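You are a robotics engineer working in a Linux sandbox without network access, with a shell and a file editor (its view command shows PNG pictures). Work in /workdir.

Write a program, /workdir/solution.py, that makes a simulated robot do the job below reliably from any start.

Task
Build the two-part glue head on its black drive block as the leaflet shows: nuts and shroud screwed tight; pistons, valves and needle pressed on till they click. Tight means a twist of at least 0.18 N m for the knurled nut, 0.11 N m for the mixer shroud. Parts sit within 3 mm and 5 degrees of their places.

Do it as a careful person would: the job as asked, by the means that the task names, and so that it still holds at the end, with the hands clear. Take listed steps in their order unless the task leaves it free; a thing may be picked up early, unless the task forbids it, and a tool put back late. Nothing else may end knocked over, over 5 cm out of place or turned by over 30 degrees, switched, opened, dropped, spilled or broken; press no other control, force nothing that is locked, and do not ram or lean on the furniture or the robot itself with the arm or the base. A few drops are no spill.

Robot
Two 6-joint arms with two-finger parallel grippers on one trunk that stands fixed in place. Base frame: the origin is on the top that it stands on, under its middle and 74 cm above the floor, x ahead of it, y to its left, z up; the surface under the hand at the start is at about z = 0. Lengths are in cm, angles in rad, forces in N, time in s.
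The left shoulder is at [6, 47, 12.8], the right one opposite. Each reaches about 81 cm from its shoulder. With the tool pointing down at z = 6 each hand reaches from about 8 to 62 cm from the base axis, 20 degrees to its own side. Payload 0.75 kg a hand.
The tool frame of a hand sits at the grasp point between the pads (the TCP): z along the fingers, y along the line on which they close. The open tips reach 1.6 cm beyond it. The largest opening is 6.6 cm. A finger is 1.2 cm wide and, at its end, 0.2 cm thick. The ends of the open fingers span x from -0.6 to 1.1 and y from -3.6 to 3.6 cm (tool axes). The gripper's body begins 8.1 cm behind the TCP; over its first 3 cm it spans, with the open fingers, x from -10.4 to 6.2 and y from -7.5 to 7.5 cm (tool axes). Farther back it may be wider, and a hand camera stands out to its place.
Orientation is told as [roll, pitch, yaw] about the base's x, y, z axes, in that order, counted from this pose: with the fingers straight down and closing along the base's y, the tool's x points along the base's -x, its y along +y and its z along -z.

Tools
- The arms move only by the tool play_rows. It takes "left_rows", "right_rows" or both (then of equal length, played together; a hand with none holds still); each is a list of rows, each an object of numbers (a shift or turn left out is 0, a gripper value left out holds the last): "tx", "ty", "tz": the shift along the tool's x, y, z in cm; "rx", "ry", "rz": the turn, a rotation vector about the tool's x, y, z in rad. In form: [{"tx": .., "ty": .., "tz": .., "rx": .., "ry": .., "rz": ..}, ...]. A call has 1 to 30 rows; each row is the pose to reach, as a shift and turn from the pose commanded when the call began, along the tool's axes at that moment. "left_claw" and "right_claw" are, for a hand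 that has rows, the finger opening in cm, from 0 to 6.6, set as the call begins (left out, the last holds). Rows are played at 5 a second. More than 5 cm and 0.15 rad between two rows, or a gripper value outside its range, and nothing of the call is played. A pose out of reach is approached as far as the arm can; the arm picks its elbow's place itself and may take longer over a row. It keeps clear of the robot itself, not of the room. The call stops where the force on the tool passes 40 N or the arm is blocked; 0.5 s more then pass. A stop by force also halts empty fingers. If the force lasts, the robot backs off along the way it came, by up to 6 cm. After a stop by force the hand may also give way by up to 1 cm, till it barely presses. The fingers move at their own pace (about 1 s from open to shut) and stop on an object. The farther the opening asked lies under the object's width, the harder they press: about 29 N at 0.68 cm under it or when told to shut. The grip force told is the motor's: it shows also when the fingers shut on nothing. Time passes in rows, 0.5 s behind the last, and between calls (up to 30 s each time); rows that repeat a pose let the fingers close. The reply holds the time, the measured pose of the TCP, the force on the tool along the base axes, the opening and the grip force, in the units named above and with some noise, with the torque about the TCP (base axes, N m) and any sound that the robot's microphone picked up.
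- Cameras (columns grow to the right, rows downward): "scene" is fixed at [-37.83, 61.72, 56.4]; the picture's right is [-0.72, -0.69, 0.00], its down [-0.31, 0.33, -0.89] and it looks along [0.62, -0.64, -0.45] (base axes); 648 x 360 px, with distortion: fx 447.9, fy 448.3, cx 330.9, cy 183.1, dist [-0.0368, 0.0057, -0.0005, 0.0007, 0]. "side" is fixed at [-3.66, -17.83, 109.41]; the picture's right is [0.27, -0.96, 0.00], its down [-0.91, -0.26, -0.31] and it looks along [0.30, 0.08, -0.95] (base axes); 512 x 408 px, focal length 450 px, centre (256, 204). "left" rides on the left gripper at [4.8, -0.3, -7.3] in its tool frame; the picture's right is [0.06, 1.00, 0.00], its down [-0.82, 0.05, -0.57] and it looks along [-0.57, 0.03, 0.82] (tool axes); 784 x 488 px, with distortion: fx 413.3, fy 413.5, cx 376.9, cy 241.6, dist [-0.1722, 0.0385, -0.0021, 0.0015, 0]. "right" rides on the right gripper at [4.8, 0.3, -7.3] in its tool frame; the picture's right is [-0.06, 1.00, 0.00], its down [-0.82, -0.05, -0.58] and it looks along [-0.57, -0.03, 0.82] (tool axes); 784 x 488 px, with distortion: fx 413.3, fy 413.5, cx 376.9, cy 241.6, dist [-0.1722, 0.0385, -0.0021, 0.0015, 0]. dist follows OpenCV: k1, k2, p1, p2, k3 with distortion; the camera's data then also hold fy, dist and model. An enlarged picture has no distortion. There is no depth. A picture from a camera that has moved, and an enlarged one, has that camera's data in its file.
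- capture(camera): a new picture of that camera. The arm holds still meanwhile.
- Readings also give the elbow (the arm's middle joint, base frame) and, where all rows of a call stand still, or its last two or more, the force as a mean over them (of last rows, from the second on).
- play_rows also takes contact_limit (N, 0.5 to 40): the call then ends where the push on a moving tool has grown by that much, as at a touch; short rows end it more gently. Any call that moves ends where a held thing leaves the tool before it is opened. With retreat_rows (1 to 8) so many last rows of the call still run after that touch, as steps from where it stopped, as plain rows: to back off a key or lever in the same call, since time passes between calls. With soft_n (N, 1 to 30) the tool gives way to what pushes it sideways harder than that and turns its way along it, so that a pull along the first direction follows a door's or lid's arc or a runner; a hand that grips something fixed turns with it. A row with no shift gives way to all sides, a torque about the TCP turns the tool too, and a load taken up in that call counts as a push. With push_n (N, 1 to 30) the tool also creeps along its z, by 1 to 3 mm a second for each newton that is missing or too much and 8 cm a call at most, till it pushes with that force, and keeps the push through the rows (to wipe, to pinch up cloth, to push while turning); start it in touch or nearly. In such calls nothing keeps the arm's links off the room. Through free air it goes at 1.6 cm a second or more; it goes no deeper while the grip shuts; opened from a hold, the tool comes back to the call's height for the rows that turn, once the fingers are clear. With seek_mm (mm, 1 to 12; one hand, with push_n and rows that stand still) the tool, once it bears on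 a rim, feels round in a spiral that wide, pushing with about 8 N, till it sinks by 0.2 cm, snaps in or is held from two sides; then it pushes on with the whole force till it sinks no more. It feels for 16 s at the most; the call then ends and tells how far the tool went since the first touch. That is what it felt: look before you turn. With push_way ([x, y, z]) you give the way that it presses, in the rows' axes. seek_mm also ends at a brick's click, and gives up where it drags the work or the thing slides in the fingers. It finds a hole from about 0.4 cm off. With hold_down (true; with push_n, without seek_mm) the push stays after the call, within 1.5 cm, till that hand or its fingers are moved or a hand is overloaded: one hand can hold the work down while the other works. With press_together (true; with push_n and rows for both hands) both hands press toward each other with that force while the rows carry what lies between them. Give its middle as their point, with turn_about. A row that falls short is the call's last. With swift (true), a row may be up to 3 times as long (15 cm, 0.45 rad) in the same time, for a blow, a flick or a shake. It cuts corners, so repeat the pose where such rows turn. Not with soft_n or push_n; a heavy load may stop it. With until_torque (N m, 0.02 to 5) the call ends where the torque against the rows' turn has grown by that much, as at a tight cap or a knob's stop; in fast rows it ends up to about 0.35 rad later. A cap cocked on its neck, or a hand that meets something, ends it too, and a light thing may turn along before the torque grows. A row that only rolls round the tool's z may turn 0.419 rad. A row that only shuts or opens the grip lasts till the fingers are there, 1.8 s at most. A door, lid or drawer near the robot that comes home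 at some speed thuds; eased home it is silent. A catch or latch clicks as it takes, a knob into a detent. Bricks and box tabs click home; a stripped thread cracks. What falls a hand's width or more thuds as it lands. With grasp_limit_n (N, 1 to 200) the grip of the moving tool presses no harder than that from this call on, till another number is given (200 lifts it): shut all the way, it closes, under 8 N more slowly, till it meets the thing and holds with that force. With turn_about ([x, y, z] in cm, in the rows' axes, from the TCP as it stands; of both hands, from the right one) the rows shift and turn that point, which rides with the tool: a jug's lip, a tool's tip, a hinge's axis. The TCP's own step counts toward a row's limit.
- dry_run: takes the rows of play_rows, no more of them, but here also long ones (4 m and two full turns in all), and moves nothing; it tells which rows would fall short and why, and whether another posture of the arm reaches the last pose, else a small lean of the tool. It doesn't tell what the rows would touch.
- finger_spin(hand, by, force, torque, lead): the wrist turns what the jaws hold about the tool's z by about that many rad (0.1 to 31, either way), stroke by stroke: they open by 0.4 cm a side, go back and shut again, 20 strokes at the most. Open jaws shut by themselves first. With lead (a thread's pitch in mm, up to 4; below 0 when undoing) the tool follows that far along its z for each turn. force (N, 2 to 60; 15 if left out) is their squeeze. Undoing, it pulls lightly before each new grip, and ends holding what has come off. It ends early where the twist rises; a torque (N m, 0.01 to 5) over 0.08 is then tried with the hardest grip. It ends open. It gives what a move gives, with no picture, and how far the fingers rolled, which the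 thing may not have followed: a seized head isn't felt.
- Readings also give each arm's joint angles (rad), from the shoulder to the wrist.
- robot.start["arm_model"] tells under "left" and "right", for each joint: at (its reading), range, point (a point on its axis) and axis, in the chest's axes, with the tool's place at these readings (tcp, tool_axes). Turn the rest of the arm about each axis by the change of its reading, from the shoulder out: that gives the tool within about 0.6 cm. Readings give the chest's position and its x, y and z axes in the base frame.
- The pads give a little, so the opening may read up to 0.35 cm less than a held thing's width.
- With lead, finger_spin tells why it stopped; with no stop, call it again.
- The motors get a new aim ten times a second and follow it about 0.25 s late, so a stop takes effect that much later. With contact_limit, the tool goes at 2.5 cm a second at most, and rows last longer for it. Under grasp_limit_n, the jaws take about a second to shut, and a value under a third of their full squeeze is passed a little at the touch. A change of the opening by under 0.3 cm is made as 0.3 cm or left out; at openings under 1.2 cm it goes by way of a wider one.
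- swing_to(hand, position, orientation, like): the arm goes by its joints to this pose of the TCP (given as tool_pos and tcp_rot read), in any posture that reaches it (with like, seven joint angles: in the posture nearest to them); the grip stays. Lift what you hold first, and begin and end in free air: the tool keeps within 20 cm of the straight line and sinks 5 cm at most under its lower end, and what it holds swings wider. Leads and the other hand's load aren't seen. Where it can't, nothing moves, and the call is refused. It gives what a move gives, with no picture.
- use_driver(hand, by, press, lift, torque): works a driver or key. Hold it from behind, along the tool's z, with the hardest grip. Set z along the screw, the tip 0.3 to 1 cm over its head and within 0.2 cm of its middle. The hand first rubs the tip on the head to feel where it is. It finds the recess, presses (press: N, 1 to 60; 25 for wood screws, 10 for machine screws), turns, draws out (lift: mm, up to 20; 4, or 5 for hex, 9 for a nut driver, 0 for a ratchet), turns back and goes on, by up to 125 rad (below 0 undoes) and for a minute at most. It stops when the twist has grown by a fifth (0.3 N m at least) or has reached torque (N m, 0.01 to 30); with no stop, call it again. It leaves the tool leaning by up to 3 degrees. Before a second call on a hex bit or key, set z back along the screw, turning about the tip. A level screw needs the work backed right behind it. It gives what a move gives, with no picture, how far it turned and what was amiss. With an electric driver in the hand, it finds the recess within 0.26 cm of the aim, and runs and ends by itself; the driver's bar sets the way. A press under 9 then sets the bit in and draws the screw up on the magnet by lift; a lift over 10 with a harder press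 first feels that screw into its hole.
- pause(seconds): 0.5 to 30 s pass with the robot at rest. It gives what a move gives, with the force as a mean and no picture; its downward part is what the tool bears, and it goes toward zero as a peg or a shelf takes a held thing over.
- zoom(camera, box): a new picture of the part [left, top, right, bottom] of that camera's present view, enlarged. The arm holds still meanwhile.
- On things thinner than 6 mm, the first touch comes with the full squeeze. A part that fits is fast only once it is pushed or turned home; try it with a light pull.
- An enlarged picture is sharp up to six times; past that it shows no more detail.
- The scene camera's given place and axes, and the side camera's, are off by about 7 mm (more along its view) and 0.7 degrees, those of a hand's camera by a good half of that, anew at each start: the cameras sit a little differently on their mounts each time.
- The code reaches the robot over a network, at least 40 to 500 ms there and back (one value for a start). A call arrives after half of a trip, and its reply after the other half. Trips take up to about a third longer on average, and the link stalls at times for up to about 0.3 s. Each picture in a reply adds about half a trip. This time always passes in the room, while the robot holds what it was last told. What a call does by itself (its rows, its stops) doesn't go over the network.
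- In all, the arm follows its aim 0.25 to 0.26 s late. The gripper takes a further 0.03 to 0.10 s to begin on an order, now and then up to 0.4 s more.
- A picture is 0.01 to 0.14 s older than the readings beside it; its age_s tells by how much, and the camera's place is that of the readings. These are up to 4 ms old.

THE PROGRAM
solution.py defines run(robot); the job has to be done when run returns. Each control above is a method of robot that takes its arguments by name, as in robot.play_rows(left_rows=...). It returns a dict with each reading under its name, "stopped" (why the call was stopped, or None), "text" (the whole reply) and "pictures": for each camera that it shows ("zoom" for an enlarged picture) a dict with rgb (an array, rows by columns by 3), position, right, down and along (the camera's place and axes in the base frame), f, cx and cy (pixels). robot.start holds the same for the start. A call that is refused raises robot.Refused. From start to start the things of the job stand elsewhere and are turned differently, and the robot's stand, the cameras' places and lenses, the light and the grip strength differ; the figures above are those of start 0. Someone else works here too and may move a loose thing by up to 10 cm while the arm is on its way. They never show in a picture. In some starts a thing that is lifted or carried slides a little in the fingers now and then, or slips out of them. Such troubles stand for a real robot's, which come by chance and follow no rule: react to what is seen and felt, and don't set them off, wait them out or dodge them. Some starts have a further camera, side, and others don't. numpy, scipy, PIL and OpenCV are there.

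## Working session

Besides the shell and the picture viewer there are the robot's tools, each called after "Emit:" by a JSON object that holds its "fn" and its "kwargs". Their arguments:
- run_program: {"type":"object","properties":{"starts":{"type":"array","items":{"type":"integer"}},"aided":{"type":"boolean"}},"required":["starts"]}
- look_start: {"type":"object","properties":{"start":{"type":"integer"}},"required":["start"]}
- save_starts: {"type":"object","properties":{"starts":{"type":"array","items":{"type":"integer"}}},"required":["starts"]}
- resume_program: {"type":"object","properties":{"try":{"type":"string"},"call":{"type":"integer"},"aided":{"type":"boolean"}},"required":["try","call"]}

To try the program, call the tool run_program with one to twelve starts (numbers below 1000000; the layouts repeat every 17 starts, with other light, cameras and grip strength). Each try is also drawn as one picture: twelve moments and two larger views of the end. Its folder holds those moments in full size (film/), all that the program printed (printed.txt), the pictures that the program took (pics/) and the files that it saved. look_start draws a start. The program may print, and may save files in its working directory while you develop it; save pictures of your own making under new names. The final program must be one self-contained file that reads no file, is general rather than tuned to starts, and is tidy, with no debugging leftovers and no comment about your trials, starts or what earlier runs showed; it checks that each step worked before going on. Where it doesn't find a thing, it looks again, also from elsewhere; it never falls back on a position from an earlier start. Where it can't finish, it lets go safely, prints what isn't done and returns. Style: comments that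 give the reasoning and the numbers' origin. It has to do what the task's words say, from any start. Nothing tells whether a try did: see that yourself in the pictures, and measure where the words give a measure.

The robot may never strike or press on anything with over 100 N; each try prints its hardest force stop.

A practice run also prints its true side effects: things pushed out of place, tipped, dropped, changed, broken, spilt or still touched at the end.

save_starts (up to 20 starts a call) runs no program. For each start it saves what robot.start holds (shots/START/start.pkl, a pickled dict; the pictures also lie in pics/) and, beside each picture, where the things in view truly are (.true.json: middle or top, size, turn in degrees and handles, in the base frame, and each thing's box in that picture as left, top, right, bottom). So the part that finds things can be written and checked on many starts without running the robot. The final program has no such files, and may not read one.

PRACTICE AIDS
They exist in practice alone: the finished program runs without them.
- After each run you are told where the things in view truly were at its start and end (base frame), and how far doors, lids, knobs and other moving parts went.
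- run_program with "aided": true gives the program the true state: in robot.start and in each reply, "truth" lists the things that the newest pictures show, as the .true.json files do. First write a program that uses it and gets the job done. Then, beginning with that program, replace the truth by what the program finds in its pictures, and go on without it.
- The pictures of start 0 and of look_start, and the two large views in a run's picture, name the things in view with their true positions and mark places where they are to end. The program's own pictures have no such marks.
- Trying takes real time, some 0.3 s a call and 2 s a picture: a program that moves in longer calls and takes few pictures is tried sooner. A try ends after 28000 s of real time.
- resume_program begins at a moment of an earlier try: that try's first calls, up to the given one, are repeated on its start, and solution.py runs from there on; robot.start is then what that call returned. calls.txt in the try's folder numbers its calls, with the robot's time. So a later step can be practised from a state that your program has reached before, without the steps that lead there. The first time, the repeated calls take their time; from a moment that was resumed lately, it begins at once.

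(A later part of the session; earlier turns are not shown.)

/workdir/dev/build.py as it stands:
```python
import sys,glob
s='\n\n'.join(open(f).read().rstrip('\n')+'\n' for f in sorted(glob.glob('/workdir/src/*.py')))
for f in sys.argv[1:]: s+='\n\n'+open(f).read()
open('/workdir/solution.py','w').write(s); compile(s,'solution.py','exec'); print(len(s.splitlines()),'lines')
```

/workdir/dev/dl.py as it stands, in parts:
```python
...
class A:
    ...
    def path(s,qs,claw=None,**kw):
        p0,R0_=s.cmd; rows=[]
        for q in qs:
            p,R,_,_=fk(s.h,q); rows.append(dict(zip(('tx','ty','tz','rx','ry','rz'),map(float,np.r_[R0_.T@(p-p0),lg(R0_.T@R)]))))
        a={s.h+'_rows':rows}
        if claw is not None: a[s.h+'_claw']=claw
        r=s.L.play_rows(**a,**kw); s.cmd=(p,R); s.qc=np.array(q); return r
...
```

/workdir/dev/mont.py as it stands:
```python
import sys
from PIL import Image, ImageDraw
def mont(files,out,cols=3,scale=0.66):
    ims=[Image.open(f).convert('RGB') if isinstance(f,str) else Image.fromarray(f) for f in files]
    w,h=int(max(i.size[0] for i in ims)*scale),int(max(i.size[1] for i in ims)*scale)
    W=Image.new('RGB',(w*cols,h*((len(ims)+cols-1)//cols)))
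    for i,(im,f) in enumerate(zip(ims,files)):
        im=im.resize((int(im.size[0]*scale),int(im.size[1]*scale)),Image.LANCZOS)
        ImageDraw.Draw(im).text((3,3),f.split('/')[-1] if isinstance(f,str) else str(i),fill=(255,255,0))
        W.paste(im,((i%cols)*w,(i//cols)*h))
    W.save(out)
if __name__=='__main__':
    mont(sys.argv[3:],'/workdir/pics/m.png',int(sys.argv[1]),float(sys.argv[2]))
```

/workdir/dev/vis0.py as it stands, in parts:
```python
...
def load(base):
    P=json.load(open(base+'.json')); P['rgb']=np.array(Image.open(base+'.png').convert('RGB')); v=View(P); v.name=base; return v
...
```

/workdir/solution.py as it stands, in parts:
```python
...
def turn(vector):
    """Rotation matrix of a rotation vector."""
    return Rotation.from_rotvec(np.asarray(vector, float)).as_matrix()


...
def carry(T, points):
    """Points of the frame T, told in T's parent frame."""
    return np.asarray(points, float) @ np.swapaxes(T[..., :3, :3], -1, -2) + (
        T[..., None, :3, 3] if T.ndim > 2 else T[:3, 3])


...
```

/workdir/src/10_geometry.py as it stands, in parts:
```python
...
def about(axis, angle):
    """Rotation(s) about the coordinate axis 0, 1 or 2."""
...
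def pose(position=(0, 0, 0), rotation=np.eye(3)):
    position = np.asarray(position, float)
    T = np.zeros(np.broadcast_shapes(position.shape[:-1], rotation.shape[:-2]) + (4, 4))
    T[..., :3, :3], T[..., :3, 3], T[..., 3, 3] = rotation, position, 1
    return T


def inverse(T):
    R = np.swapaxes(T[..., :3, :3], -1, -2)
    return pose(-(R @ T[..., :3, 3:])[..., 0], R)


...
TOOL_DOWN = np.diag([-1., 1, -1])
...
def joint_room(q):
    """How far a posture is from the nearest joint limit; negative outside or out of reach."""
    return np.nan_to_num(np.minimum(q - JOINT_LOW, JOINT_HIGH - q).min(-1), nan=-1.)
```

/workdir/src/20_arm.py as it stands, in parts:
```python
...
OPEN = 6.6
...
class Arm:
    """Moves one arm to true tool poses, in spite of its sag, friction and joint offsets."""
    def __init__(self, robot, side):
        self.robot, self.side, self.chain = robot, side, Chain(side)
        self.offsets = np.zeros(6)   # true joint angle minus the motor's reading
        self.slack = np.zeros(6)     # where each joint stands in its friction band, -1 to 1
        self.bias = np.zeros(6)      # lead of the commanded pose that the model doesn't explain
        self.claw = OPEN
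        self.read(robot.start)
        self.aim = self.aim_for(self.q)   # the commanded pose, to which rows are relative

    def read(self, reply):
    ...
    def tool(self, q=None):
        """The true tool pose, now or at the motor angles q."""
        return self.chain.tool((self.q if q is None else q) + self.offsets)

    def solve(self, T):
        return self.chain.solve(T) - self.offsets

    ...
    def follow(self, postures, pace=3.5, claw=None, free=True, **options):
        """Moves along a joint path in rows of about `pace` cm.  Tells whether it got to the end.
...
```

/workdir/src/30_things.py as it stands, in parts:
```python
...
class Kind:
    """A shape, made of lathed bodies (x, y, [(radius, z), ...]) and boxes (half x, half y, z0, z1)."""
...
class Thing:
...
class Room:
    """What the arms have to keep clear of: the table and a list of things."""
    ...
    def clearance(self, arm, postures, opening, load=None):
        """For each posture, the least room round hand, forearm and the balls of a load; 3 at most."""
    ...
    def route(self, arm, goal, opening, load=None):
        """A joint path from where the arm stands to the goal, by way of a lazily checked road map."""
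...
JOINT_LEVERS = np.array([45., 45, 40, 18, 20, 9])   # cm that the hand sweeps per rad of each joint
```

```bash
cd /workdir; python3 - <<'E'
import pickle,numpy as np
S=pickle.load(open('dev/ba.pkl','rb'))
for x in S:
  if isinstance(x,dict):
    for k,v in x.items():
        d=v[1] if isinstance(v,tuple) else v
        if isinstance(d,dict): print(k,' '.join('%s=%.2f'%(a,b) for a,b in d.items()))
E
cat > src/50_view.py <<'E'
# ---------------------------------------------------------------- pictures

class View:
    """A picture of a hand's camera, with the posture in which it was taken."""

    def __init__(self, arm, picture):
        self.arm, self.opening = arm, arm.opening
        axes = Rotation.from_matrix(np.column_stack([picture[name] for name in ('right', 'down', 'along')]))
        self.q = arm.chain.solve(pose(picture['position'], axes.as_matrix()) @ inverse(arm.told_mount))
        self.rgb = cv2.GaussianBlur(np.ascontiguousarray(picture['rgb'], np.uint8), (0, 0), .7)
        self.focal = np.array([picture['f'], picture.get('fy') or picture['f']])
        self.centre = np.array([picture['cx'], picture['cy']])
        self.lens = picture.get('dist') or [0] * 4


def viewpoints(arm, room, target, distances, slant=.6):
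    """Postures in which the camera sees the target just beyond the fingertips, from many sides."""
    random = np.random.default_rng(0)
    side, tilt, spin, far = random.random((4, 600))
    R = about(2, 6.28 * side) @ about(1, slant * np.sqrt(tilt)) @ about(2, 6.28 * spin) @ about(0, np.pi)
    eyes = target - R[:, :, 2] * np.interp(far, [0, 1], distances)[:, None]
    postures = arm.solve(pose(eyes, R @ about(0, -.1)) @ inverse(arm.mount))
    postures = postures[(joint_room(postures) > .05) & (np.abs(postures[:, [3, 5]]) < [1.3, 1.7]).all(1)]
    return postures[room.clearance(arm, postures, OPEN) > 2.5]
E
python3 - <<'E'
import re
s=open('/workdir/src/20_arm.py').read()
s=s.replace("""        self.claw = OPEN
""","""        # The camera in the tool's frame: as its pictures tell it, and as it truly sits.
        self.told_mount = self.mount = pose([4.77, .28 * self.chain.mirror, -7.32], about(2, .06 * self.chain.mirror)
                                            @ about(1, -.612) @ about(2, np.pi / 2))
        self.claw = OPEN
""")
open('/workdir/src/20_arm.py','w').write(s)
E
cat > exp/e7.py <<'E'
import sys,os,pickle,json; sys.path.insert(0,'/workdir/dev')
def run(robot):
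    n=int(os.getcwd().split('start')[-1]) if 'start' in os.getcwd() else 1
    b=pickle.load(open('/workdir/dev/blocks.pkl','rb'))[n%17]
    A=[Arm(robot,h) for h in('left','right')]; out=[]
    room=Room([Thing(Kind('a',boxes=[(28,60,0,13)]),pose([28,0,0])),Thing(Kind('b',boxes=[(15,60,0,23)]),pose([55,0,0]))])
    def shot(a,q,tag):
        a.follow(room.route(a,q,OPEN),4.2); r=robot.capture(camera=a.side)
        if 'pictures' in r and r['pictures']:
            p=r['pictures'][a.side]; out.append((a.side,tag,{k:v for k,v in p.items() if k!='rgb'},r.get('truth'),a.q))
    for a in A:
        g=-a.chain.mirror
        for t in [(40,34),(24,34),(8,34),(8,11),(24,11),(40,11)]:
            Q=viewpoints(a,room,np.array([t[0],g*t[1],0]),(34,40),.5); C=a.tool(Q)@a.mount
            shot(a,Q[np.argmin(np.linalg.norm((Q-a.q)*JOINT_LEVERS,axis=1)/30+6*(1+C[:,2,2]))],'survey')
        Q=viewpoints(a,room,np.array([22,0,3]),(38,44),.4); shot(a,Q[np.argmin(np.linalg.norm((Q-a.q)*JOINT_LEVERS,axis=1))],'first')
        Q=viewpoints(a,room,np.array([b[0],b[1],4]),(20,28),.9); pick=[a.q]; W=np.array([3,2,2,1,1,.6])
        for k in range(6): pick.append(Q[np.argmax(np.linalg.norm((Q[:,None]-np.array(pick))*W,axis=2).min(1))])
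        pick=pick[1:]
        while pick:
            shot(a,pick.pop(np.argmin([np.abs(q-a.q).max() for q in pick])),'cal')
        a.follow(room.route(a,a.solve(pose([30,42*g,28],TOOL_DOWN)),OPEN),4.2)
    pickle.dump(out,open('shots.pkl','wb')); print(len(out))
E
python3 dev/build.py exp/e7.py; time python3 dev/mock.py 1
```

```text
block px=4.26 py=9.47 pz=0.93 pc=0.29 kx=2.49 ky=7.60 kz=3.36 kc=0.18 ty=6.41 tr=0.59 hz=8.38 t2=0.39 t2z=9.91 t3=0.28 tz=11.59 ay=2.10 by=2.10 ar=0.74 br=0.64 qz=4.57 a2=0.34 b2=0.24 rz=5.56 sx=3.40 sy=8.60 sr=0.35 sz=1.04 ly=1.96 lz=2.01 lh=0.63
resin R=1.80 H=4.98 c=0.06 z0=0.70 z1=0.69 z2=4.38 z3=4.38 ri=1.54
hard R=1.39 H=5.01 c=0.07 z0=0.74 z1=0.74 z2=4.41 z3=4.41 ri=1.13
lp R=1.36 H=1.81 c=0.23 c0=0.40 z0=0.36 z1=0.36 z2=1.15 z3=1.15
sp R=0.96 H=1.80 c=0.17 c0=0.05 z0=0.39 z1=0.59 z2=1.19 z3=1.40
nut r=0.74 z=0.88 R=1.25 H=2.06 ri=0.32
valve r=0.68 R=0.75 H=2.84 z=1.83 c=0.05 c0=0.07 z0=0.42 z1=0.42 z2=0.68 z3=0.68 ri=0.29
shroud R=1.34 r=1.06 z=2.40 H=5.59 rb=1.14 ri=0.61
mixer R=0.86 r=0.52 t=0.27 z0=1.02 z1=1.66 z2=5.81 z3=5.80 H=6.72 c=0.13
needle R=0.60 r=0.20 t=-0.00 z0=1.29 z1=1.74 H=2.67
manifold b=0.53 x=1.99 y=7.56 h=2.47 ch=0.08 R=1.28 z0=4.23 r=0.89 z1=5.06 t=0.40 H=5.98 c=0.15 lx=1.19 ly=4.49 lh=0.50 sy=2.09 sz=1.46 sh=0.70 vy=2.89 vr=0.81 ty=6.38 tr=0.43
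peg x=2.80 y=8.52 h=0.74
736 lines
0
calls 54 t 60.60000000000001
real	0m0.871s
user	0m0.907s
sys	0m0.059s
```

Emit:
{"fn": "run_program", "kwargs": {"starts": [0,1,2,3,4,5,6,7,8,9,10,11], "aided": true}}

```text
start 0: the program ran to its end; ended at 64 s after 54 calls; force stops 0; side effects: none; picture: runs/023_start0/film.png
truly, at the start (base frame, cm): resin barrel middle [3.7, 22.8, 2.5], turned 87.0 degrees; hardener barrel middle [39.4, -3.7, 2.5], turned 37.0 degrees; manifold middle [31.8, 17.0, 3.0], turned -30.0 degrees; mixer tube middle [20.6, -0.2, 4.2], turned 5.0 degrees; large piston middle [32.2, -3.3, 0.9], turned -14.0 degrees; small piston middle [40.1, -13.2, 0.9], turned 108.0 degrees; knurled nut middle [32.6, 25.5, 1.1], turned 178.0 degrees; check valve middle [12.2, -10.3, 0.7], turned -27.0 degrees; knurled nut middle [36.8, -38.8, 1.1], turned 77.0 degrees; check valve middle [41.3, 3.7, 0.7], turned -66.0 degrees; mixer shroud middle [12.1, -18.7, 1.4], turned -157.0 degrees; dosing needle middle [32.4, -23.1, 1.4], turned 67.0 degrees; parts box middle [61.7, 38.4, 2.3], turned -87.0 degrees; peg board middle [30.2, -23.2, 0.9], turned -69.0 degrees; push fitting middle [57.1, -45.3, 1.8], turned -94.0 degrees; push fitting middle [57.1, -50.3, 1.8], turned -89.0 degrees
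truly, at the end (base frame, cm): resin barrel middle [3.7, 22.8, 2.5], turned 87.0 degrees; hardener barrel middle [39.4, -3.7, 2.5], turned 37.0 degrees; manifold middle [31.8, 17.0, 3.0], turned -30.0 degrees; mixer tube middle [20.6, -0.2, 4.2], turned 5.0 degrees; large piston middle [32.2, -3.3, 0.9], turned -14.0 degrees; small piston middle [40.1, -13.2, 0.9], turned 108.0 degrees; knurled nut middle [32.6, 25.5, 1.1], turned 178.0 degrees; check valve middle [12.2, -10.3, 0.7], turned -27.0 degrees; knurled nut middle [36.8, -38.8, 1.1], turned 77.0 degrees; check valve middle [41.3, 3.7, 0.7], turned -66.0 degrees; mixer shroud middle [12.1, -18.7, 1.4], turned -157.0 degrees; dosing needle middle [32.4, -23.1, 1.4], turned 67.0 degrees; peg board middle [30.2, -23.2, 0.9], turned -69.0 degrees; push fitting middle [57.1, -45.3, 1.8], turned -94.0 degrees; push fitting middle [57.1, -50.3, 1.8], turned -89.0 degrees; push fitting middle [57.1, -55.4, 1.8], turned -92.0 degrees
26

start 1: the program ran to its end; ended at 60 s after 54 calls; force stops 0; side effects: none; picture: runs/023_start1/film.png
truly, at the start (base frame, cm): resin barrel middle [24.3, 27.1, 2.5], turned 97.0 degrees; hardener barrel middle [27.6, -9.9, 2.5], turned -47.0 degrees; manifold middle [36.1, 24.6, 3.0], turned -119.0 degrees; mixer tube middle [16.4, 0.7, 3.4], turned 49.0 degrees; large piston middle [37.3, 3.2, 0.9], turned 49.0 degrees; small piston middle [21.5, -24.3, 0.9], turned -148.0 degrees; knurled nut middle [13.5, 18.4, 1.1], turned 78.0 degrees; check valve middle [37.5, -28.0, 0.7], turned -54.0 degrees; knurled nut middle [13.3, -29.0, 1.1], turned -14.0 degrees; check valve middle [9.0, 2.0, 0.7], turned 77.0 degrees; mixer shroud middle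 [21.8, -13.3, 1.4], turned 55.0 degrees; dosing needle middle [39.3, 9.0, 0.6], turned -179.0 degrees; push fitting middle [57.1, -45.4, 1.8], turned -92.0 degrees; push fitting middle [57.1, -40.3, 1.8], turned -89.0 degrees; leaflet middle [54.3, 7.5, 13.3], turned -94.0 degrees; push fitting middle [57.1, -35.3, 1.8], turned -94.0 degrees
truly, at the end (base frame, cm): resin barrel middle [24.3, 27.1, 2.5], turned 97.0 degrees; hardener barrel middle [27.6, -9.9, 2.5], turned -47.0 degrees; manifold middle [36.1, 24.6, 3.0], turned -119.0 degrees; mixer tube middle [16.4, 0.7, 3.4], turned 49.0 degrees; large piston middle [37.3, 3.2, 0.9], turned 49.0 degrees; small piston middle [21.5, -24.3, 0.9], turned -148.0 degrees; knurled nut middle [13.5, 18.4, 1.1], turned 78.0 degrees; check valve middle [37.5, -28.0, 0.7], turned -54.0 degrees; knurled nut middle [13.3, -29.0, 1.1], turned -14.0 degrees; check valve middle [9.0, 2.0, 0.7], turned 77.0 degrees; mixer shroud middle [21.8, -13.3, 1.4], turned 55.0 degrees; dosing needle middle [39.3, 9.0, 0.6], turned -179.0 degrees; push fitting middle [57.1, -40.3, 1.8], turned -89.0 degrees; push fitting middle [57.1, -45.4, 1.8], turned -92.0 degrees; push fitting middle [57.1, -35.3, 1.8], turned -94.0 degrees; peg board middle [35.0, -14.5, 0.9], turned -90.0 degrees
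26

start 2: the program ran to its end; ended at 88 s after 54 calls; force stops 0; side effects: none; picture: runs/023_start2/film.png
truly, at the start (base frame, cm): resin barrel middle [22.4, 39.5, 2.5], turned -178.0 degrees; hardener barrel middle [23.4, -16.4, 2.5], turned 121.0 degrees; manifold middle [29.1, 19.8, 3.0], turned -92.0 degrees; mixer tube middle [13.0, -18.7, 3.4], turned -12.0 degrees; large piston middle [12.3, 36.8, 0.9], turned -11.0 degrees; small piston middle [14.4, 23.5, 0.9], turned -82.0 degrees; knurled nut middle [0.4, 26.7, 1.1], turned 15.0 degrees; check valve middle [23.3, -24.5, 0.7], turned 109.0 degrees; knurled nut middle [6.0, -31.6, 1.1], turned 118.0 degrees; check valve middle [13.6, 8.4, 0.7], turned -157.0 degrees; mixer shroud middle [26.7, 0.4, 1.4], turned 71.0 degrees; dosing needle middle [33.0, -2.0, 0.6], turned -102.0 degrees; push fitting middle [52.1, -45.3, 1.8], turned -89.0 degrees; push fitting middle [52.1, -50.4, 1.8], turned -92.0 degrees; leaflet middle [49.0, 9.8, 13.3], turned -97.0 degrees; push fitting middle [52.1, -40.3, 1.8], turned -94.0 degrees
truly, at the end (base frame, cm): resin barrel middle [22.4, 39.5, 2.5], turned -178.0 degrees; hardener barrel middle [23.4, -16.4, 2.5], turned 121.0 degrees; manifold middle [29.1, 19.8, 3.0], turned -92.0 degrees; mixer tube middle [13.0, -18.7, 3.4], turned -12.0 degrees; large piston middle [12.3, 36.8, 0.9], turned -11.0 degrees; small piston middle [14.4, 23.5, 0.9], turned -82.0 degrees; knurled nut middle [0.4, 26.7, 1.1], turned 15.0 degrees; check valve middle [23.3, -24.5, 0.7], turned 109.0 degrees; knurled nut middle [6.0, -31.6, 1.1], turned 118.0 degrees; check valve middle [13.6, 8.4, 0.7], turned -157.0 degrees; mixer shroud middle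 [26.7, 0.4, 1.4], turned 71.0 degrees; dosing needle middle [33.0, -2.0, 0.6], turned -102.0 degrees; push fitting middle [52.1, -40.3, 1.8], turned -94.0 degrees; push fitting middle [52.1, -45.3, 1.8], turned -89.0 degrees; push fitting middle [52.1, -50.4, 1.8], turned -92.0 degrees; peg board middle [30.0, -19.5, 0.9], turned -90.0 degrees
26

start 3: the program ran to its end; ended at 74 s after 54 calls; force stops 0; side effects: none; picture: runs/023_start3/film.png
truly, at the start (base frame, cm): resin barrel middle [34.5, 8.3, 2.5], turned -90.0 degrees; hardener barrel middle [9.1, -6.3, 2.5], turned -2.0 degrees; manifold middle [26.3, 30.4, 3.0], turned -21.0 degrees; mixer tube middle [20.8, -3.0, 4.2], turned 64.0 degrees; large piston middle [37.2, -5.6, 0.9], turned -147.0 degrees; small piston middle [22.2, -23.8, 0.9], turned 168.0 degrees; knurled nut middle [11.1, 13.7, 1.1], turned -24.0 degrees; check valve middle [42.3, -22.6, 0.7], turned 30.0 degrees; knurled nut middle [32.2, -42.9, 1.1], turned 84.0 degrees; check valve middle [30.8, -12.9, 0.7], turned 94.0 degrees; mixer shroud middle [33.6, -36.8, 1.4], turned 176.0 degrees; dosing needle middle [41.7, -4.1, 0.6], turned 78.0 degrees; peg board middle [35.0, -24.5, 0.9], turned -90.0 degrees; leaflet middle [56.1, 6.8, 13.3], turned -85.0 degrees; parts box middle [61.7, 38.3, 2.3], turned -87.0 degrees
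truly, at the end (base frame, cm): resin barrel middle [34.5, 8.3, 2.5], turned -90.0 degrees; hardener barrel middle [9.1, -6.3, 2.5], turned -2.0 degrees; manifold middle [26.3, 30.4, 3.0], turned -21.0 degrees; mixer tube middle [20.8, -3.0, 4.2], turned 64.0 degrees; large piston middle [37.2, -5.6, 0.9], turned -147.0 degrees; small piston middle [22.2, -23.8, 0.9], turned 168.0 degrees; knurled nut middle [11.1, 13.7, 1.1], turned -24.0 degrees; check valve middle [42.3, -22.6, 0.7], turned 30.0 degrees; knurled nut middle [32.2, -42.9, 1.1], turned 84.0 degrees; check valve middle [30.8, -12.9, 0.7], turned 94.0 degrees; mixer shroud middle [33.6, -36.8, 1.4], turned 176.0 degrees; dosing needle middle [41.7, -4.1, 0.6], turned 78.0 degrees; peg board middle [35.0, -24.5, 0.9], turned -90.0 degrees; push fitting middle [57.1, -45.3, 1.8], turned -94.0 degrees; push fitting middle [57.1, -50.3, 1.8], turned -89.0 degrees; push fitting middle [57.1, -55.4, 1.8], turned -92.0 degrees
26

start 4: the program ran to its end; ended at 81 s after 54 calls; force stops 0; side effects: none; picture: runs/023_start4/film.png
truly, at the start (base frame, cm): resin barrel middle [14.7, 23.2, 2.5], turned -98.0 degrees; hardener barrel middle [35.7, -9.9, 2.5], turned -3.0 degrees; manifold middle [36.4, 20.8, 3.0], turned 93.0 degrees; mixer tube middle [13.2, -3.6, 3.4], turned -24.0 degrees; large piston middle [15.8, -10.7, 0.9], turned -21.0 degrees; small piston middle [36.9, 4.9, 0.9], turned -120.0 degrees; knurled nut middle [23.9, 21.2, 1.1], turned 89.0 degrees; check valve middle [32.2, -4.3, 0.7], turned 101.0 degrees; knurled nut middle [5.3, -13.4, 1.1], turned 160.0 degrees; check valve middle [44.8, -30.6, 0.7], turned 162.0 degrees; mixer shroud middle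 [27.5, -37.4, 1.4], turned 2.0 degrees; dosing needle middle [39.5, -31.5, 0.6], turned -131.0 degrees; peg board middle [35.0, -24.5, 0.9], turned -90.0 degrees; leaflet middle [53.7, -2.7, 13.3], turned -85.0 degrees
truly, at the end (base frame, cm): resin barrel middle [14.7, 23.2, 2.5], turned -98.0 degrees; hardener barrel middle [35.7, -9.9, 2.5], turned -3.0 degrees; manifold middle [36.4, 20.8, 3.0], turned 93.0 degrees; mixer tube middle [13.2, -3.6, 3.4], turned -24.0 degrees; large piston middle [15.8, -10.7, 0.9], turned -21.0 degrees; small piston middle [36.9, 4.9, 0.9], turned -120.0 degrees; knurled nut middle [23.9, 21.2, 1.1], turned 89.0 degrees; check valve middle [32.2, -4.3, 0.7], turned 101.0 degrees; knurled nut middle [5.3, -13.4, 1.1], turned 160.0 degrees; check valve middle [44.8, -30.6, 0.7], turned 162.0 degrees; mixer shroud middle [27.5, -37.4, 1.4], turned 2.0 degrees; dosing needle middle [39.5, -31.5, 0.6], turned -131.0 degrees; peg board middle [35.0, -24.5, 0.9], turned -90.0 degrees; push fitting middle [57.1, -45.3, 1.8], turned -94.0 degrees; push fitting middle [57.1, -50.3, 1.8], turned -89.0 degrees; push fitting middle [57.1, -55.4, 1.8], turned -92.0 degrees
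26

start 5: the program ran to its end; ended at 66 s after 54 calls; force stops 0; side effects: none; picture: runs/023_start5/film.png
truly, at the start (base frame, cm): resin barrel middle [5.9, 21.3, 2.5], turned 38.0 degrees; hardener barrel middle [12.2, -18.4, 2.5], turned 14.0 degrees; manifold middle [26.8, 34.4, 3.0], turned -75.0 degrees; mixer tube middle [34.5, 27.4, 3.4], turned 147.0 degrees; large piston middle [15.5, 8.2, 0.9], turned -49.0 degrees; small piston middle [33.5, -7.2, 0.9], turned -23.0 degrees; knurled nut middle [32.7, 21.8, 1.1], turned 138.0 degrees; check valve middle [13.5, 1.0, 0.7], turned -47.0 degrees; knurled nut middle [33.2, -19.4, 1.1], turned -28.0 degrees; check valve middle [18.2, -5.7, 0.7], turned 118.0 degrees; mixer shroud middle [30.9, -28.2, 1.4], turned 23.0 degrees; dosing needle middle [35.1, 10.5, 0.6], turned 42.0 degrees; push fitting middle [57.1, -45.4, 1.8], turned -92.0 degrees; push fitting middle [57.1, -40.3, 1.8], turned -89.0 degrees; push fitting middle [57.1, -35.3, 1.8], turned -94.0 degrees; spare fitting bin middle [59.0, -40.0, 3.5], turned -88.0 degrees
truly, at the end (base frame, cm): resin barrel middle [5.9, 21.3, 2.5], turned 38.0 degrees; hardener barrel middle [12.2, -18.4, 2.5], turned 14.0 degrees; manifold middle [26.8, 34.4, 3.0], turned -75.0 degrees; mixer tube middle [34.5, 27.4, 3.4], turned 147.0 degrees; large piston middle [15.5, 8.2, 0.9], turned -49.0 degrees; small piston middle [33.5, -7.2, 0.9], turned -23.0 degrees; knurled nut middle [32.7, 21.8, 1.1], turned 138.0 degrees; check valve middle [13.5, 1.0, 0.7], turned -47.0 degrees; knurled nut middle [33.2, -19.4, 1.1], turned -28.0 degrees; check valve middle [18.2, -5.7, 0.7], turned 118.0 degrees; mixer shroud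 middle [30.9, -28.2, 1.4], turned 23.0 degrees; dosing needle middle [35.1, 10.5, 0.6], turned 42.0 degrees; peg board middle [26.2, -17.1, 0.9], turned -92.0 degrees; push fitting middle [57.1, -40.3, 1.8], turned -89.0 degrees; push fitting middle [57.1, -45.4, 1.8], turned -92.0 degrees; push fitting middle [57.1, -35.3, 1.8], turned -94.0 degrees
26

start 6: the program ran to its end; ended at 67 s after 55 calls; force stops 0; side effects: none; picture: runs/023_start6/film.png
truly, at the start (base frame, cm): resin barrel middle [15.7, 25.0, 2.5], turned -27.0 degrees; hardener barrel middle [37.7, -26.2, 2.5], turned 15.0 degrees; manifold middle [32.0, 20.5, 3.0], turned -111.0 degrees; mixer tube middle [32.2, 1.2, 3.4], turned -9.0 degrees; large piston middle [11.5, 17.3, 0.9], turned -115.0 degrees; small piston middle [8.8, -2.2, 0.9], turned 152.0 degrees; knurled nut middle [15.0, 7.9, 1.1], turned 82.0 degrees; check valve middle [27.9, -12.3, 0.7], turned -141.0 degrees; knurled nut middle [26.7, -44.5, 1.1], turned 102.0 degrees; check valve middle [35.9, -7.6, 0.7], turned -40.0 degrees; mixer shroud middle [33.8, -17.3, 1.4], turned 93.0 degrees; dosing needle middle [27.4, 3.8, 0.6], turned -154.0 degrees; leaflet middle [53.0, -5.0, 13.3], turned -90.0 degrees; peg board middle [30.0, -29.5, 0.9], turned -90.0 degrees; parts box middle [56.7, 33.3, 2.3], turned -87.0 degrees; parts box middle [57.1, 44.8, 2.3], turned -90.0 degrees
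truly, at the end (base frame, cm): resin barrel middle [15.7, 25.0, 2.5], turned -27.0 degrees; hardener barrel middle [37.7, -26.2, 2.5], turned 15.0 degrees; manifold middle [32.0, 20.5, 3.0], turned -111.0 degrees; mixer tube middle [32.2, 1.2, 3.4], turned -9.0 degrees; large piston middle [11.5, 17.3, 0.9], turned -115.0 degrees; small piston middle [8.8, -2.2, 0.9], turned 152.0 degrees; knurled nut middle [15.0, 7.9, 1.1], turned 82.0 degrees; check valve middle [27.9, -12.3, 0.7], turned -141.0 degrees; knurled nut middle [26.7, -44.5, 1.1], turned 102.0 degrees; check valve middle [35.9, -7.6, 0.7], turned -40.0 degrees; mixer shroud middle [33.8, -17.3, 1.4], turned 93.0 degrees; dosing needle middle [27.4, 3.8, 0.6], turned -154.0 degrees; peg board middle [30.0, -29.5, 0.9], turned -90.0 degrees; push fitting middle [52.1, -50.3, 1.8], turned -94.0 degrees; push fitting middle [52.1, -55.3, 1.8], turned -89.0 degrees; push fitting middle [55.8, -49.8, 1.8], turned -85.0 degrees
26

start 7: the program ran to its end; ended at 79 s after 54 calls; force stops 0; side effects: none; picture: runs/023_start7/film.png
truly, at the start (base frame, cm): resin barrel middle [27.4, 24.4, 2.5], turned -67.0 degrees; hardener barrel middle [42.4, -27.3, 2.5], turned 55.0 degrees; manifold middle [25.8, 12.2, 3.0], turned 104.0 degrees; mixer tube middle [22.7, -11.6, 3.4], turned -126.0 degrees; large piston middle [21.3, 35.4, 0.9], turned -171.0 degrees; small piston middle [10.9, 11.8, 0.9], turned -35.0 degrees; knurled nut middle [6.1, 26.6, 1.1], turned 77.0 degrees; check valve middle [28.2, 0.5, 0.7], turned 102.0 degrees; knurled nut middle [35.9, -24.9, 1.1], turned -14.0 degrees; check valve middle [22.6, -38.5, 0.7], turned 124.0 degrees; mixer shroud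 middle [23.1, -28.1, 1.4], turned 170.0 degrees; dosing needle middle [7.2, -31.1, 0.6], turned 61.0 degrees; leaflet middle [50.4, 1.3, 13.3], turned -96.0 degrees; peg board middle [30.0, -19.5, 0.9], turned -90.0 degrees
truly, at the end (base frame, cm): resin barrel middle [27.4, 24.4, 2.5], turned -67.0 degrees; hardener barrel middle [42.4, -27.3, 2.5], turned 55.0 degrees; manifold middle [25.8, 12.2, 3.0], turned 104.0 degrees; mixer tube middle [22.7, -11.6, 3.4], turned -126.0 degrees; large piston middle [21.3, 35.4, 0.9], turned -171.0 degrees; small piston middle [10.9, 11.8, 0.9], turned -35.0 degrees; knurled nut middle [6.1, 26.6, 1.1], turned 77.0 degrees; check valve middle [28.2, 0.5, 0.7], turned 102.0 degrees; knurled nut middle [35.9, -24.9, 1.1], turned -14.0 degrees; check valve middle [22.6, -38.5, 0.7], turned 124.0 degrees; mixer shroud middle [23.1, -28.1, 1.4], turned 170.0 degrees; dosing needle middle [7.2, -31.1, 0.6], turned 61.0 degrees; push fitting middle [52.1, -40.3, 1.8], turned -94.0 degrees; push fitting middle [52.1, -45.3, 1.8], turned -89.0 degrees; push fitting middle [52.1, -50.4, 1.8], turned -92.0 degrees; peg board middle [30.0, -19.5, 0.9], turned -90.0 degrees
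26

start 8: the program ran to its end; ended at 85 s after 54 calls; force stops 0; side effects: none; picture: runs/023_start8/film.png
truly, at the start (base frame, cm): resin barrel middle [8.0, 22.5, 2.5], turned 108.0 degrees; hardener barrel middle [41.8, -33.3, 2.5], turned -11.0 degrees; manifold middle [29.3, 12.9, 3.0], turned -76.0 degrees; mixer tube middle [27.0, -37.4, 3.4], turned -107.0 degrees; large piston middle [20.2, 31.1, 0.9], turned 106.0 degrees; small piston middle [23.2, -17.7, 0.9], turned -170.0 degrees; knurled nut middle [3.9, 7.4, 1.1], turned 32.0 degrees; check valve middle [39.1, 12.0, 0.7], turned -170.0 degrees; knurled nut middle [14.9, -6.1, 1.1], turned -142.0 degrees; check valve middle [39.2, -2.3, 0.7], turned -111.0 degrees; mixer shroud middle [40.0, 3.0, 1.4], turned -165.0 degrees; dosing needle middle [5.8, -8.1, 0.6], turned 16.0 degrees; peg board middle [35.0, -24.5, 0.9], turned -90.0 degrees; leaflet middle [56.8, 4.0, 13.3], turned -86.0 degrees
truly, at the end (base frame, cm): resin barrel middle [8.0, 22.5, 2.5], turned 108.0 degrees; hardener barrel middle [41.8, -33.3, 2.5], turned -11.0 degrees; manifold middle [29.3, 12.9, 3.0], turned -76.0 degrees; mixer tube middle [27.0, -37.4, 3.4], turned -107.0 degrees; large piston middle [20.2, 31.1, 0.9], turned 106.0 degrees; small piston middle [23.2, -17.7, 0.9], turned -170.0 degrees; knurled nut middle [3.9, 7.4, 1.1], turned 32.0 degrees; check valve middle [39.1, 12.0, 0.7], turned -170.0 degrees; knurled nut middle [14.9, -6.1, 1.1], turned -142.0 degrees; check valve middle [39.2, -2.3, 0.7], turned -111.0 degrees; mixer shroud middle [40.0, 3.0, 1.4], turned -165.0 degrees; dosing needle middle [5.8, -8.1, 0.6], turned 16.0 degrees; peg board middle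 [35.0, -24.5, 0.9], turned -90.0 degrees; push fitting middle [57.1, -45.3, 1.8], turned -94.0 degrees; push fitting middle [57.1, -50.3, 1.8], turned -89.0 degrees; push fitting middle [57.1, -55.4, 1.8], turned -92.0 degrees
26

start 9: the program ran to its end; ended at 84 s after 54 calls; force stops 0; side effects: none; picture: runs/023_start9/film.png
truly, at the start (base frame, cm): resin barrel middle [4.5, 24.7, 2.5], turned -27.0 degrees; hardener barrel middle [29.7, 0.7, 2.5], turned 169.0 degrees; manifold middle [31.3, 11.9, 3.0], turned 73.0 degrees; mixer tube middle [16.3, -26.8, 3.4], turned 67.0 degrees; large piston middle [18.6, 25.9, 0.9], turned -33.0 degrees; small piston middle [11.5, -7.6, 0.9], turned -11.0 degrees; knurled nut middle [24.9, 24.3, 1.1], turned -56.0 degrees; check valve middle [14.9, -19.2, 0.7], turned 30.0 degrees; knurled nut middle [23.3, -18.8, 1.1], turned 132.0 degrees; check valve middle [2.0, -27.2, 0.7], turned -143.0 degrees; mixer shroud middle [22.5, -9.4, 1.7], turned -20.0 degrees; dosing needle middle [23.0, -23.3, 0.6], turned 155.0 degrees; peg board middle [30.0, -19.5, 0.9], turned -90.0 degrees; leaflet middle [50.2, -6.1, 13.3], turned -94.0 degrees; push fitting middle [52.1, -40.3, 1.8], turned -94.0 degrees; push fitting middle [55.8, -39.8, 1.8], turned -85.0 degrees
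truly, at the end (base frame, cm): resin barrel middle [4.5, 24.7, 2.5], turned -27.0 degrees; hardener barrel middle [29.7, 0.7, 2.5], turned 169.0 degrees; manifold middle [31.3, 11.9, 3.0], turned 73.0 degrees; mixer tube middle [16.3, -26.8, 3.4], turned 67.0 degrees; large piston middle [18.6, 25.9, 0.9], turned -33.0 degrees; small piston middle [11.5, -7.6, 0.9], turned -11.0 degrees; knurled nut middle [24.9, 24.3, 1.1], turned -56.0 degrees; check valve middle [14.9, -19.2, 0.7], turned 30.0 degrees; knurled nut middle [23.3, -18.8, 1.1], turned 132.0 degrees; check valve middle [2.0, -27.2, 0.7], turned -143.0 degrees; mixer shroud middle [22.5, -9.4, 1.7], turned -20.0 degrees; dosing needle middle [23.0, -23.3, 0.6], turned 155.0 degrees; push fitting middle [52.1, -40.3, 1.8], turned -94.0 degrees; push fitting middle [52.1, -45.3, 1.8], turned -89.0 degrees; push fitting middle [52.1, -50.4, 1.8], turned -92.0 degrees; peg board middle [30.0, -19.5, 0.9], turned -90.0 degrees
26

start 10: the program ran to its end; ended at 70 s after 54 calls; force stops 0; side effects: none; picture: runs/023_start10/film.png
truly, at the start (base frame, cm): resin barrel middle [33.8, 16.4, 2.5], turned -102.0 degrees; hardener barrel middle [38.9, 0.7, 2.5], turned -47.0 degrees; manifold middle [27.2, 38.7, 3.0], turned 29.0 degrees; mixer tube middle [24.6, -5.2, 3.4], turned -172.0 degrees; large piston middle [22.6, 29.0, 0.9], turned -36.0 degrees; small piston middle [9.4, 0.1, 0.9], turned 145.0 degrees; knurled nut middle [6.7, 31.7, 1.1], turned 18.0 degrees; check valve middle [19.7, -13.3, 0.7], turned 169.0 degrees; knurled nut middle [14.3, -28.0, 1.1], turned 56.0 degrees; check valve middle [38.8, 7.4, 0.7], turned -124.0 degrees; mixer shroud middle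 [43.1, -17.1, 1.4], turned -107.0 degrees; dosing needle middle [26.1, -18.3, 0.6], turned -105.0 degrees; peg board middle [35.0, -14.5, 0.9], turned -90.0 degrees; leaflet middle [55.3, 17.2, 13.3], turned -95.0 degrees
truly, at the end (base frame, cm): resin barrel middle [33.8, 16.4, 2.5], turned -102.0 degrees; hardener barrel middle [38.9, 0.7, 2.5], turned -47.0 degrees; manifold middle [27.2, 38.7, 3.0], turned 29.0 degrees; mixer tube middle [24.6, -5.2, 3.4], turned -172.0 degrees; large piston middle [22.6, 29.0, 0.9], turned -36.0 degrees; small piston middle [9.4, 0.1, 0.9], turned 145.0 degrees; knurled nut middle [6.7, 31.7, 1.1], turned 18.0 degrees; check valve middle [19.7, -13.3, 0.7], turned 169.0 degrees; knurled nut middle [14.3, -28.0, 1.1], turned 56.0 degrees; check valve middle [38.8, 7.4, 0.7], turned -124.0 degrees; mixer shroud middle [43.1, -17.1, 1.4], turned -107.0 degrees; dosing needle middle [26.1, -18.3, 0.6], turned -105.0 degrees; push fitting middle [57.1, -40.3, 1.8], turned -89.0 degrees; push fitting middle [57.1, -45.4, 1.8], turned -92.0 degrees; push fitting middle [57.1, -35.3, 1.8], turned -94.0 degrees; peg board middle [35.0, -14.5, 0.9], turned -90.0 degrees
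26

start 11: the program ran to its end; ended at 71 s after 54 calls; force stops 0; side effects: none; picture: runs/023_start11/film.png
truly, at the start (base frame, cm): resin barrel middle [28.1, 11.3, 2.5], turned -82.0 degrees; hardener barrel middle [29.6, -35.8, 2.5], turned -70.0 degrees; manifold middle [17.4, 29.8, 3.0], turned 147.0 degrees; mixer tube middle [36.3, -16.2, 4.2], turned 81.0 degrees; large piston middle [11.8, 19.8, 0.9], turned 21.0 degrees; small piston middle [32.2, 6.5, 0.9], turned 9.0 degrees; knurled nut middle [9.8, -8.2, 1.1], turned 39.0 degrees; check valve middle [12.8, 8.5, 0.7], turned -34.0 degrees; knurled nut middle [18.9, -45.4, 1.1], turned 92.0 degrees; check valve middle [21.6, -20.0, 0.7], turned -89.0 degrees; mixer shroud middle [23.0, -16.6, 1.4], turned -97.0 degrees; dosing needle middle [14.7, -25.6, 0.6], turned 32.0 degrees; peg board middle [34.9, -14.5, 0.9], turned -96.0 degrees; parts box middle [57.1, 49.8, 2.3], turned -90.0 degrees; parts box middle [56.7, 38.3, 2.3], turned -87.0 degrees; leaflet middle [50.3, -8.9, 13.3], turned -91.0 degrees
truly, at the end (base frame, cm): resin barrel middle [28.1, 11.3, 2.5], turned -82.0 degrees; hardener barrel middle [29.6, -35.8, 2.5], turned -70.0 degrees; manifold middle [17.4, 29.8, 3.0], turned 147.0 degrees; mixer tube middle [36.3, -16.2, 4.2], turned 81.0 degrees; large piston middle [11.8, 19.8, 0.9], turned 21.0 degrees; small piston middle [32.2, 6.5, 0.9], turned 9.0 degrees; knurled nut middle [9.8, -8.2, 1.1], turned 39.0 degrees; check valve middle [12.8, 8.5, 0.7], turned -34.0 degrees; knurled nut middle [18.9, -45.4, 1.1], turned 92.0 degrees; check valve middle [21.6, -20.0, 0.7], turned -89.0 degrees; mixer shroud middle [23.0, -16.6,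 1.4], turned -97.0 degrees; dosing needle middle [14.7, -25.6, 0.6], turned 32.0 degrees; push fitting middle [52.1, -45.3, 1.8], turned -94.0 degrees; push fitting middle [52.1, -50.3, 1.8], turned -89.0 degrees; push fitting middle [52.1, -55.4, 1.8], turned -92.0 degrees; spare fitting bin middle [54.0, -50.0, 3.5], turned -88.0 degrees
26
```

```bash
cd /workdir; ls runs/023_start5/pics | grep png | tr '\n' ' '; python3 - <<'E'
import glob,sys
sys.path.insert(0,'dev')
from mont import mont
fs=[]
for n in range(12):
    f=[x for x in sorted(glob.glob(f'runs/023_start{n}/pics/*.png')) if '/000' not in x]
    fs+=[f[4],f[17]]
mont(fs,'pics/m.png',4,.5)
E
```

```text
000_left.png 000_right.png 000_scene.png 000_side.png 002_left.png 004_left.png 007_left.png 010_left.png 012_left.png 014_left.png 017_left.png 019_left.png 021_left.png 024_left.png 026_left.png 029_left.png 031_left.png 035_right.png 037_right.png 040_right.png 042_right.png 044_right.png 046_right.png 049_right.png 051_right.png 053_right.png 055_right.png 058_right.png 060_right.png 063_right.png 
```

View /workdir/pics/m.png

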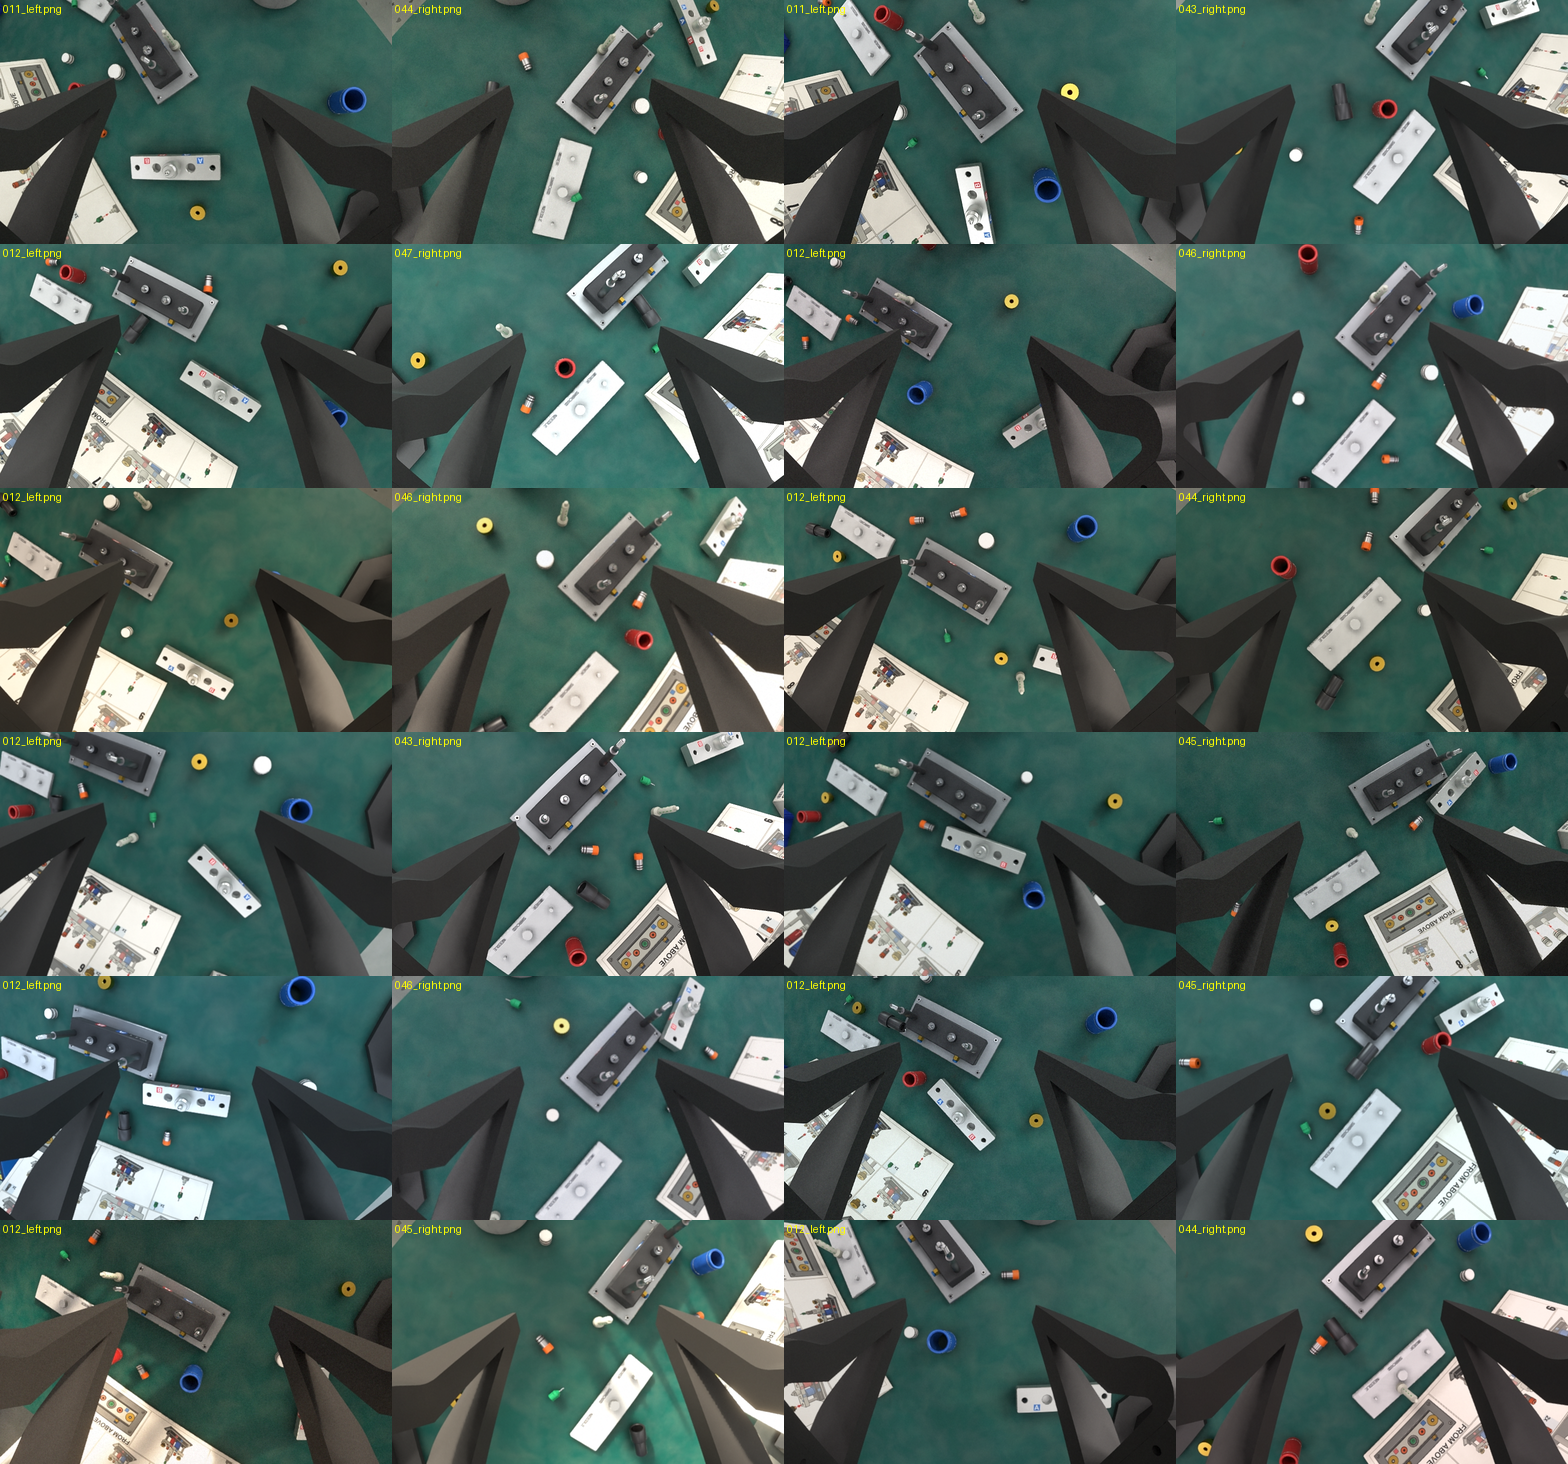

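```bash
cd /workdir; python3 - <<'E'
import sys; sys.dont_write_bytecode=True
from solution import *
np.set_printoptions(precision=2,suppress=True)
M=pose([4.77,.28,-7.32],about(2,.06)@about(1,-.612)@about(2,np.pi/2)); M=pose(M[:3,3]+[0,.27,-.04],turn(np.radians([0,-.36,0]))@M[:3,:3])
K=np.array([[413.3,0,376.9],[0,413.5,241.6],[0,0,1]]); D=np.array([-0.1722, 0.0385, -0.0021, 0.0015, 0])
def px(P): return cv2.projectPoints(carry(inverse(M),np.atleast_2d(P)),np.zeros(3),np.zeros(3),K,D)[0][:,0]
O=[6.6,3.6,1.4,0]
for name,L,R in [('near',[(228,169),(290,164),(334,161),(364,159)],[(509,152),(444,154),(397,157)]),('far',[(238,205),(297,200),(341,196)],[(503,189),(443,191),(398,193)]),
  ('base',[(160,488),(235,488),(293,488)],[(608,488),(520,488),(453,488)]),('bend',[None,(35,277),(100,274),(160,273)],[None,(701,245),(621,250),(548,255)])]:
    def res(p): return np.concatenate([px([p[0],s*(o/2+p[1]),p[2]])[0]-u for s,U in((-1,L),(1,R)) for o,u in zip(O,U) if u])
    r=least_squares(res,[0,0.,-1]); print(name,r.x,np.abs(r.fun).max())
E
```

```text
near [0.78 0.04 1.63] 4.044708663094866
far [-0.25  0.05  1.72] 3.8196713337021038
base [-2.65  0.74 -4.48] 10.585646773628241
bend [ 1.96  2.33 -3.82] 11.407909179503065
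```

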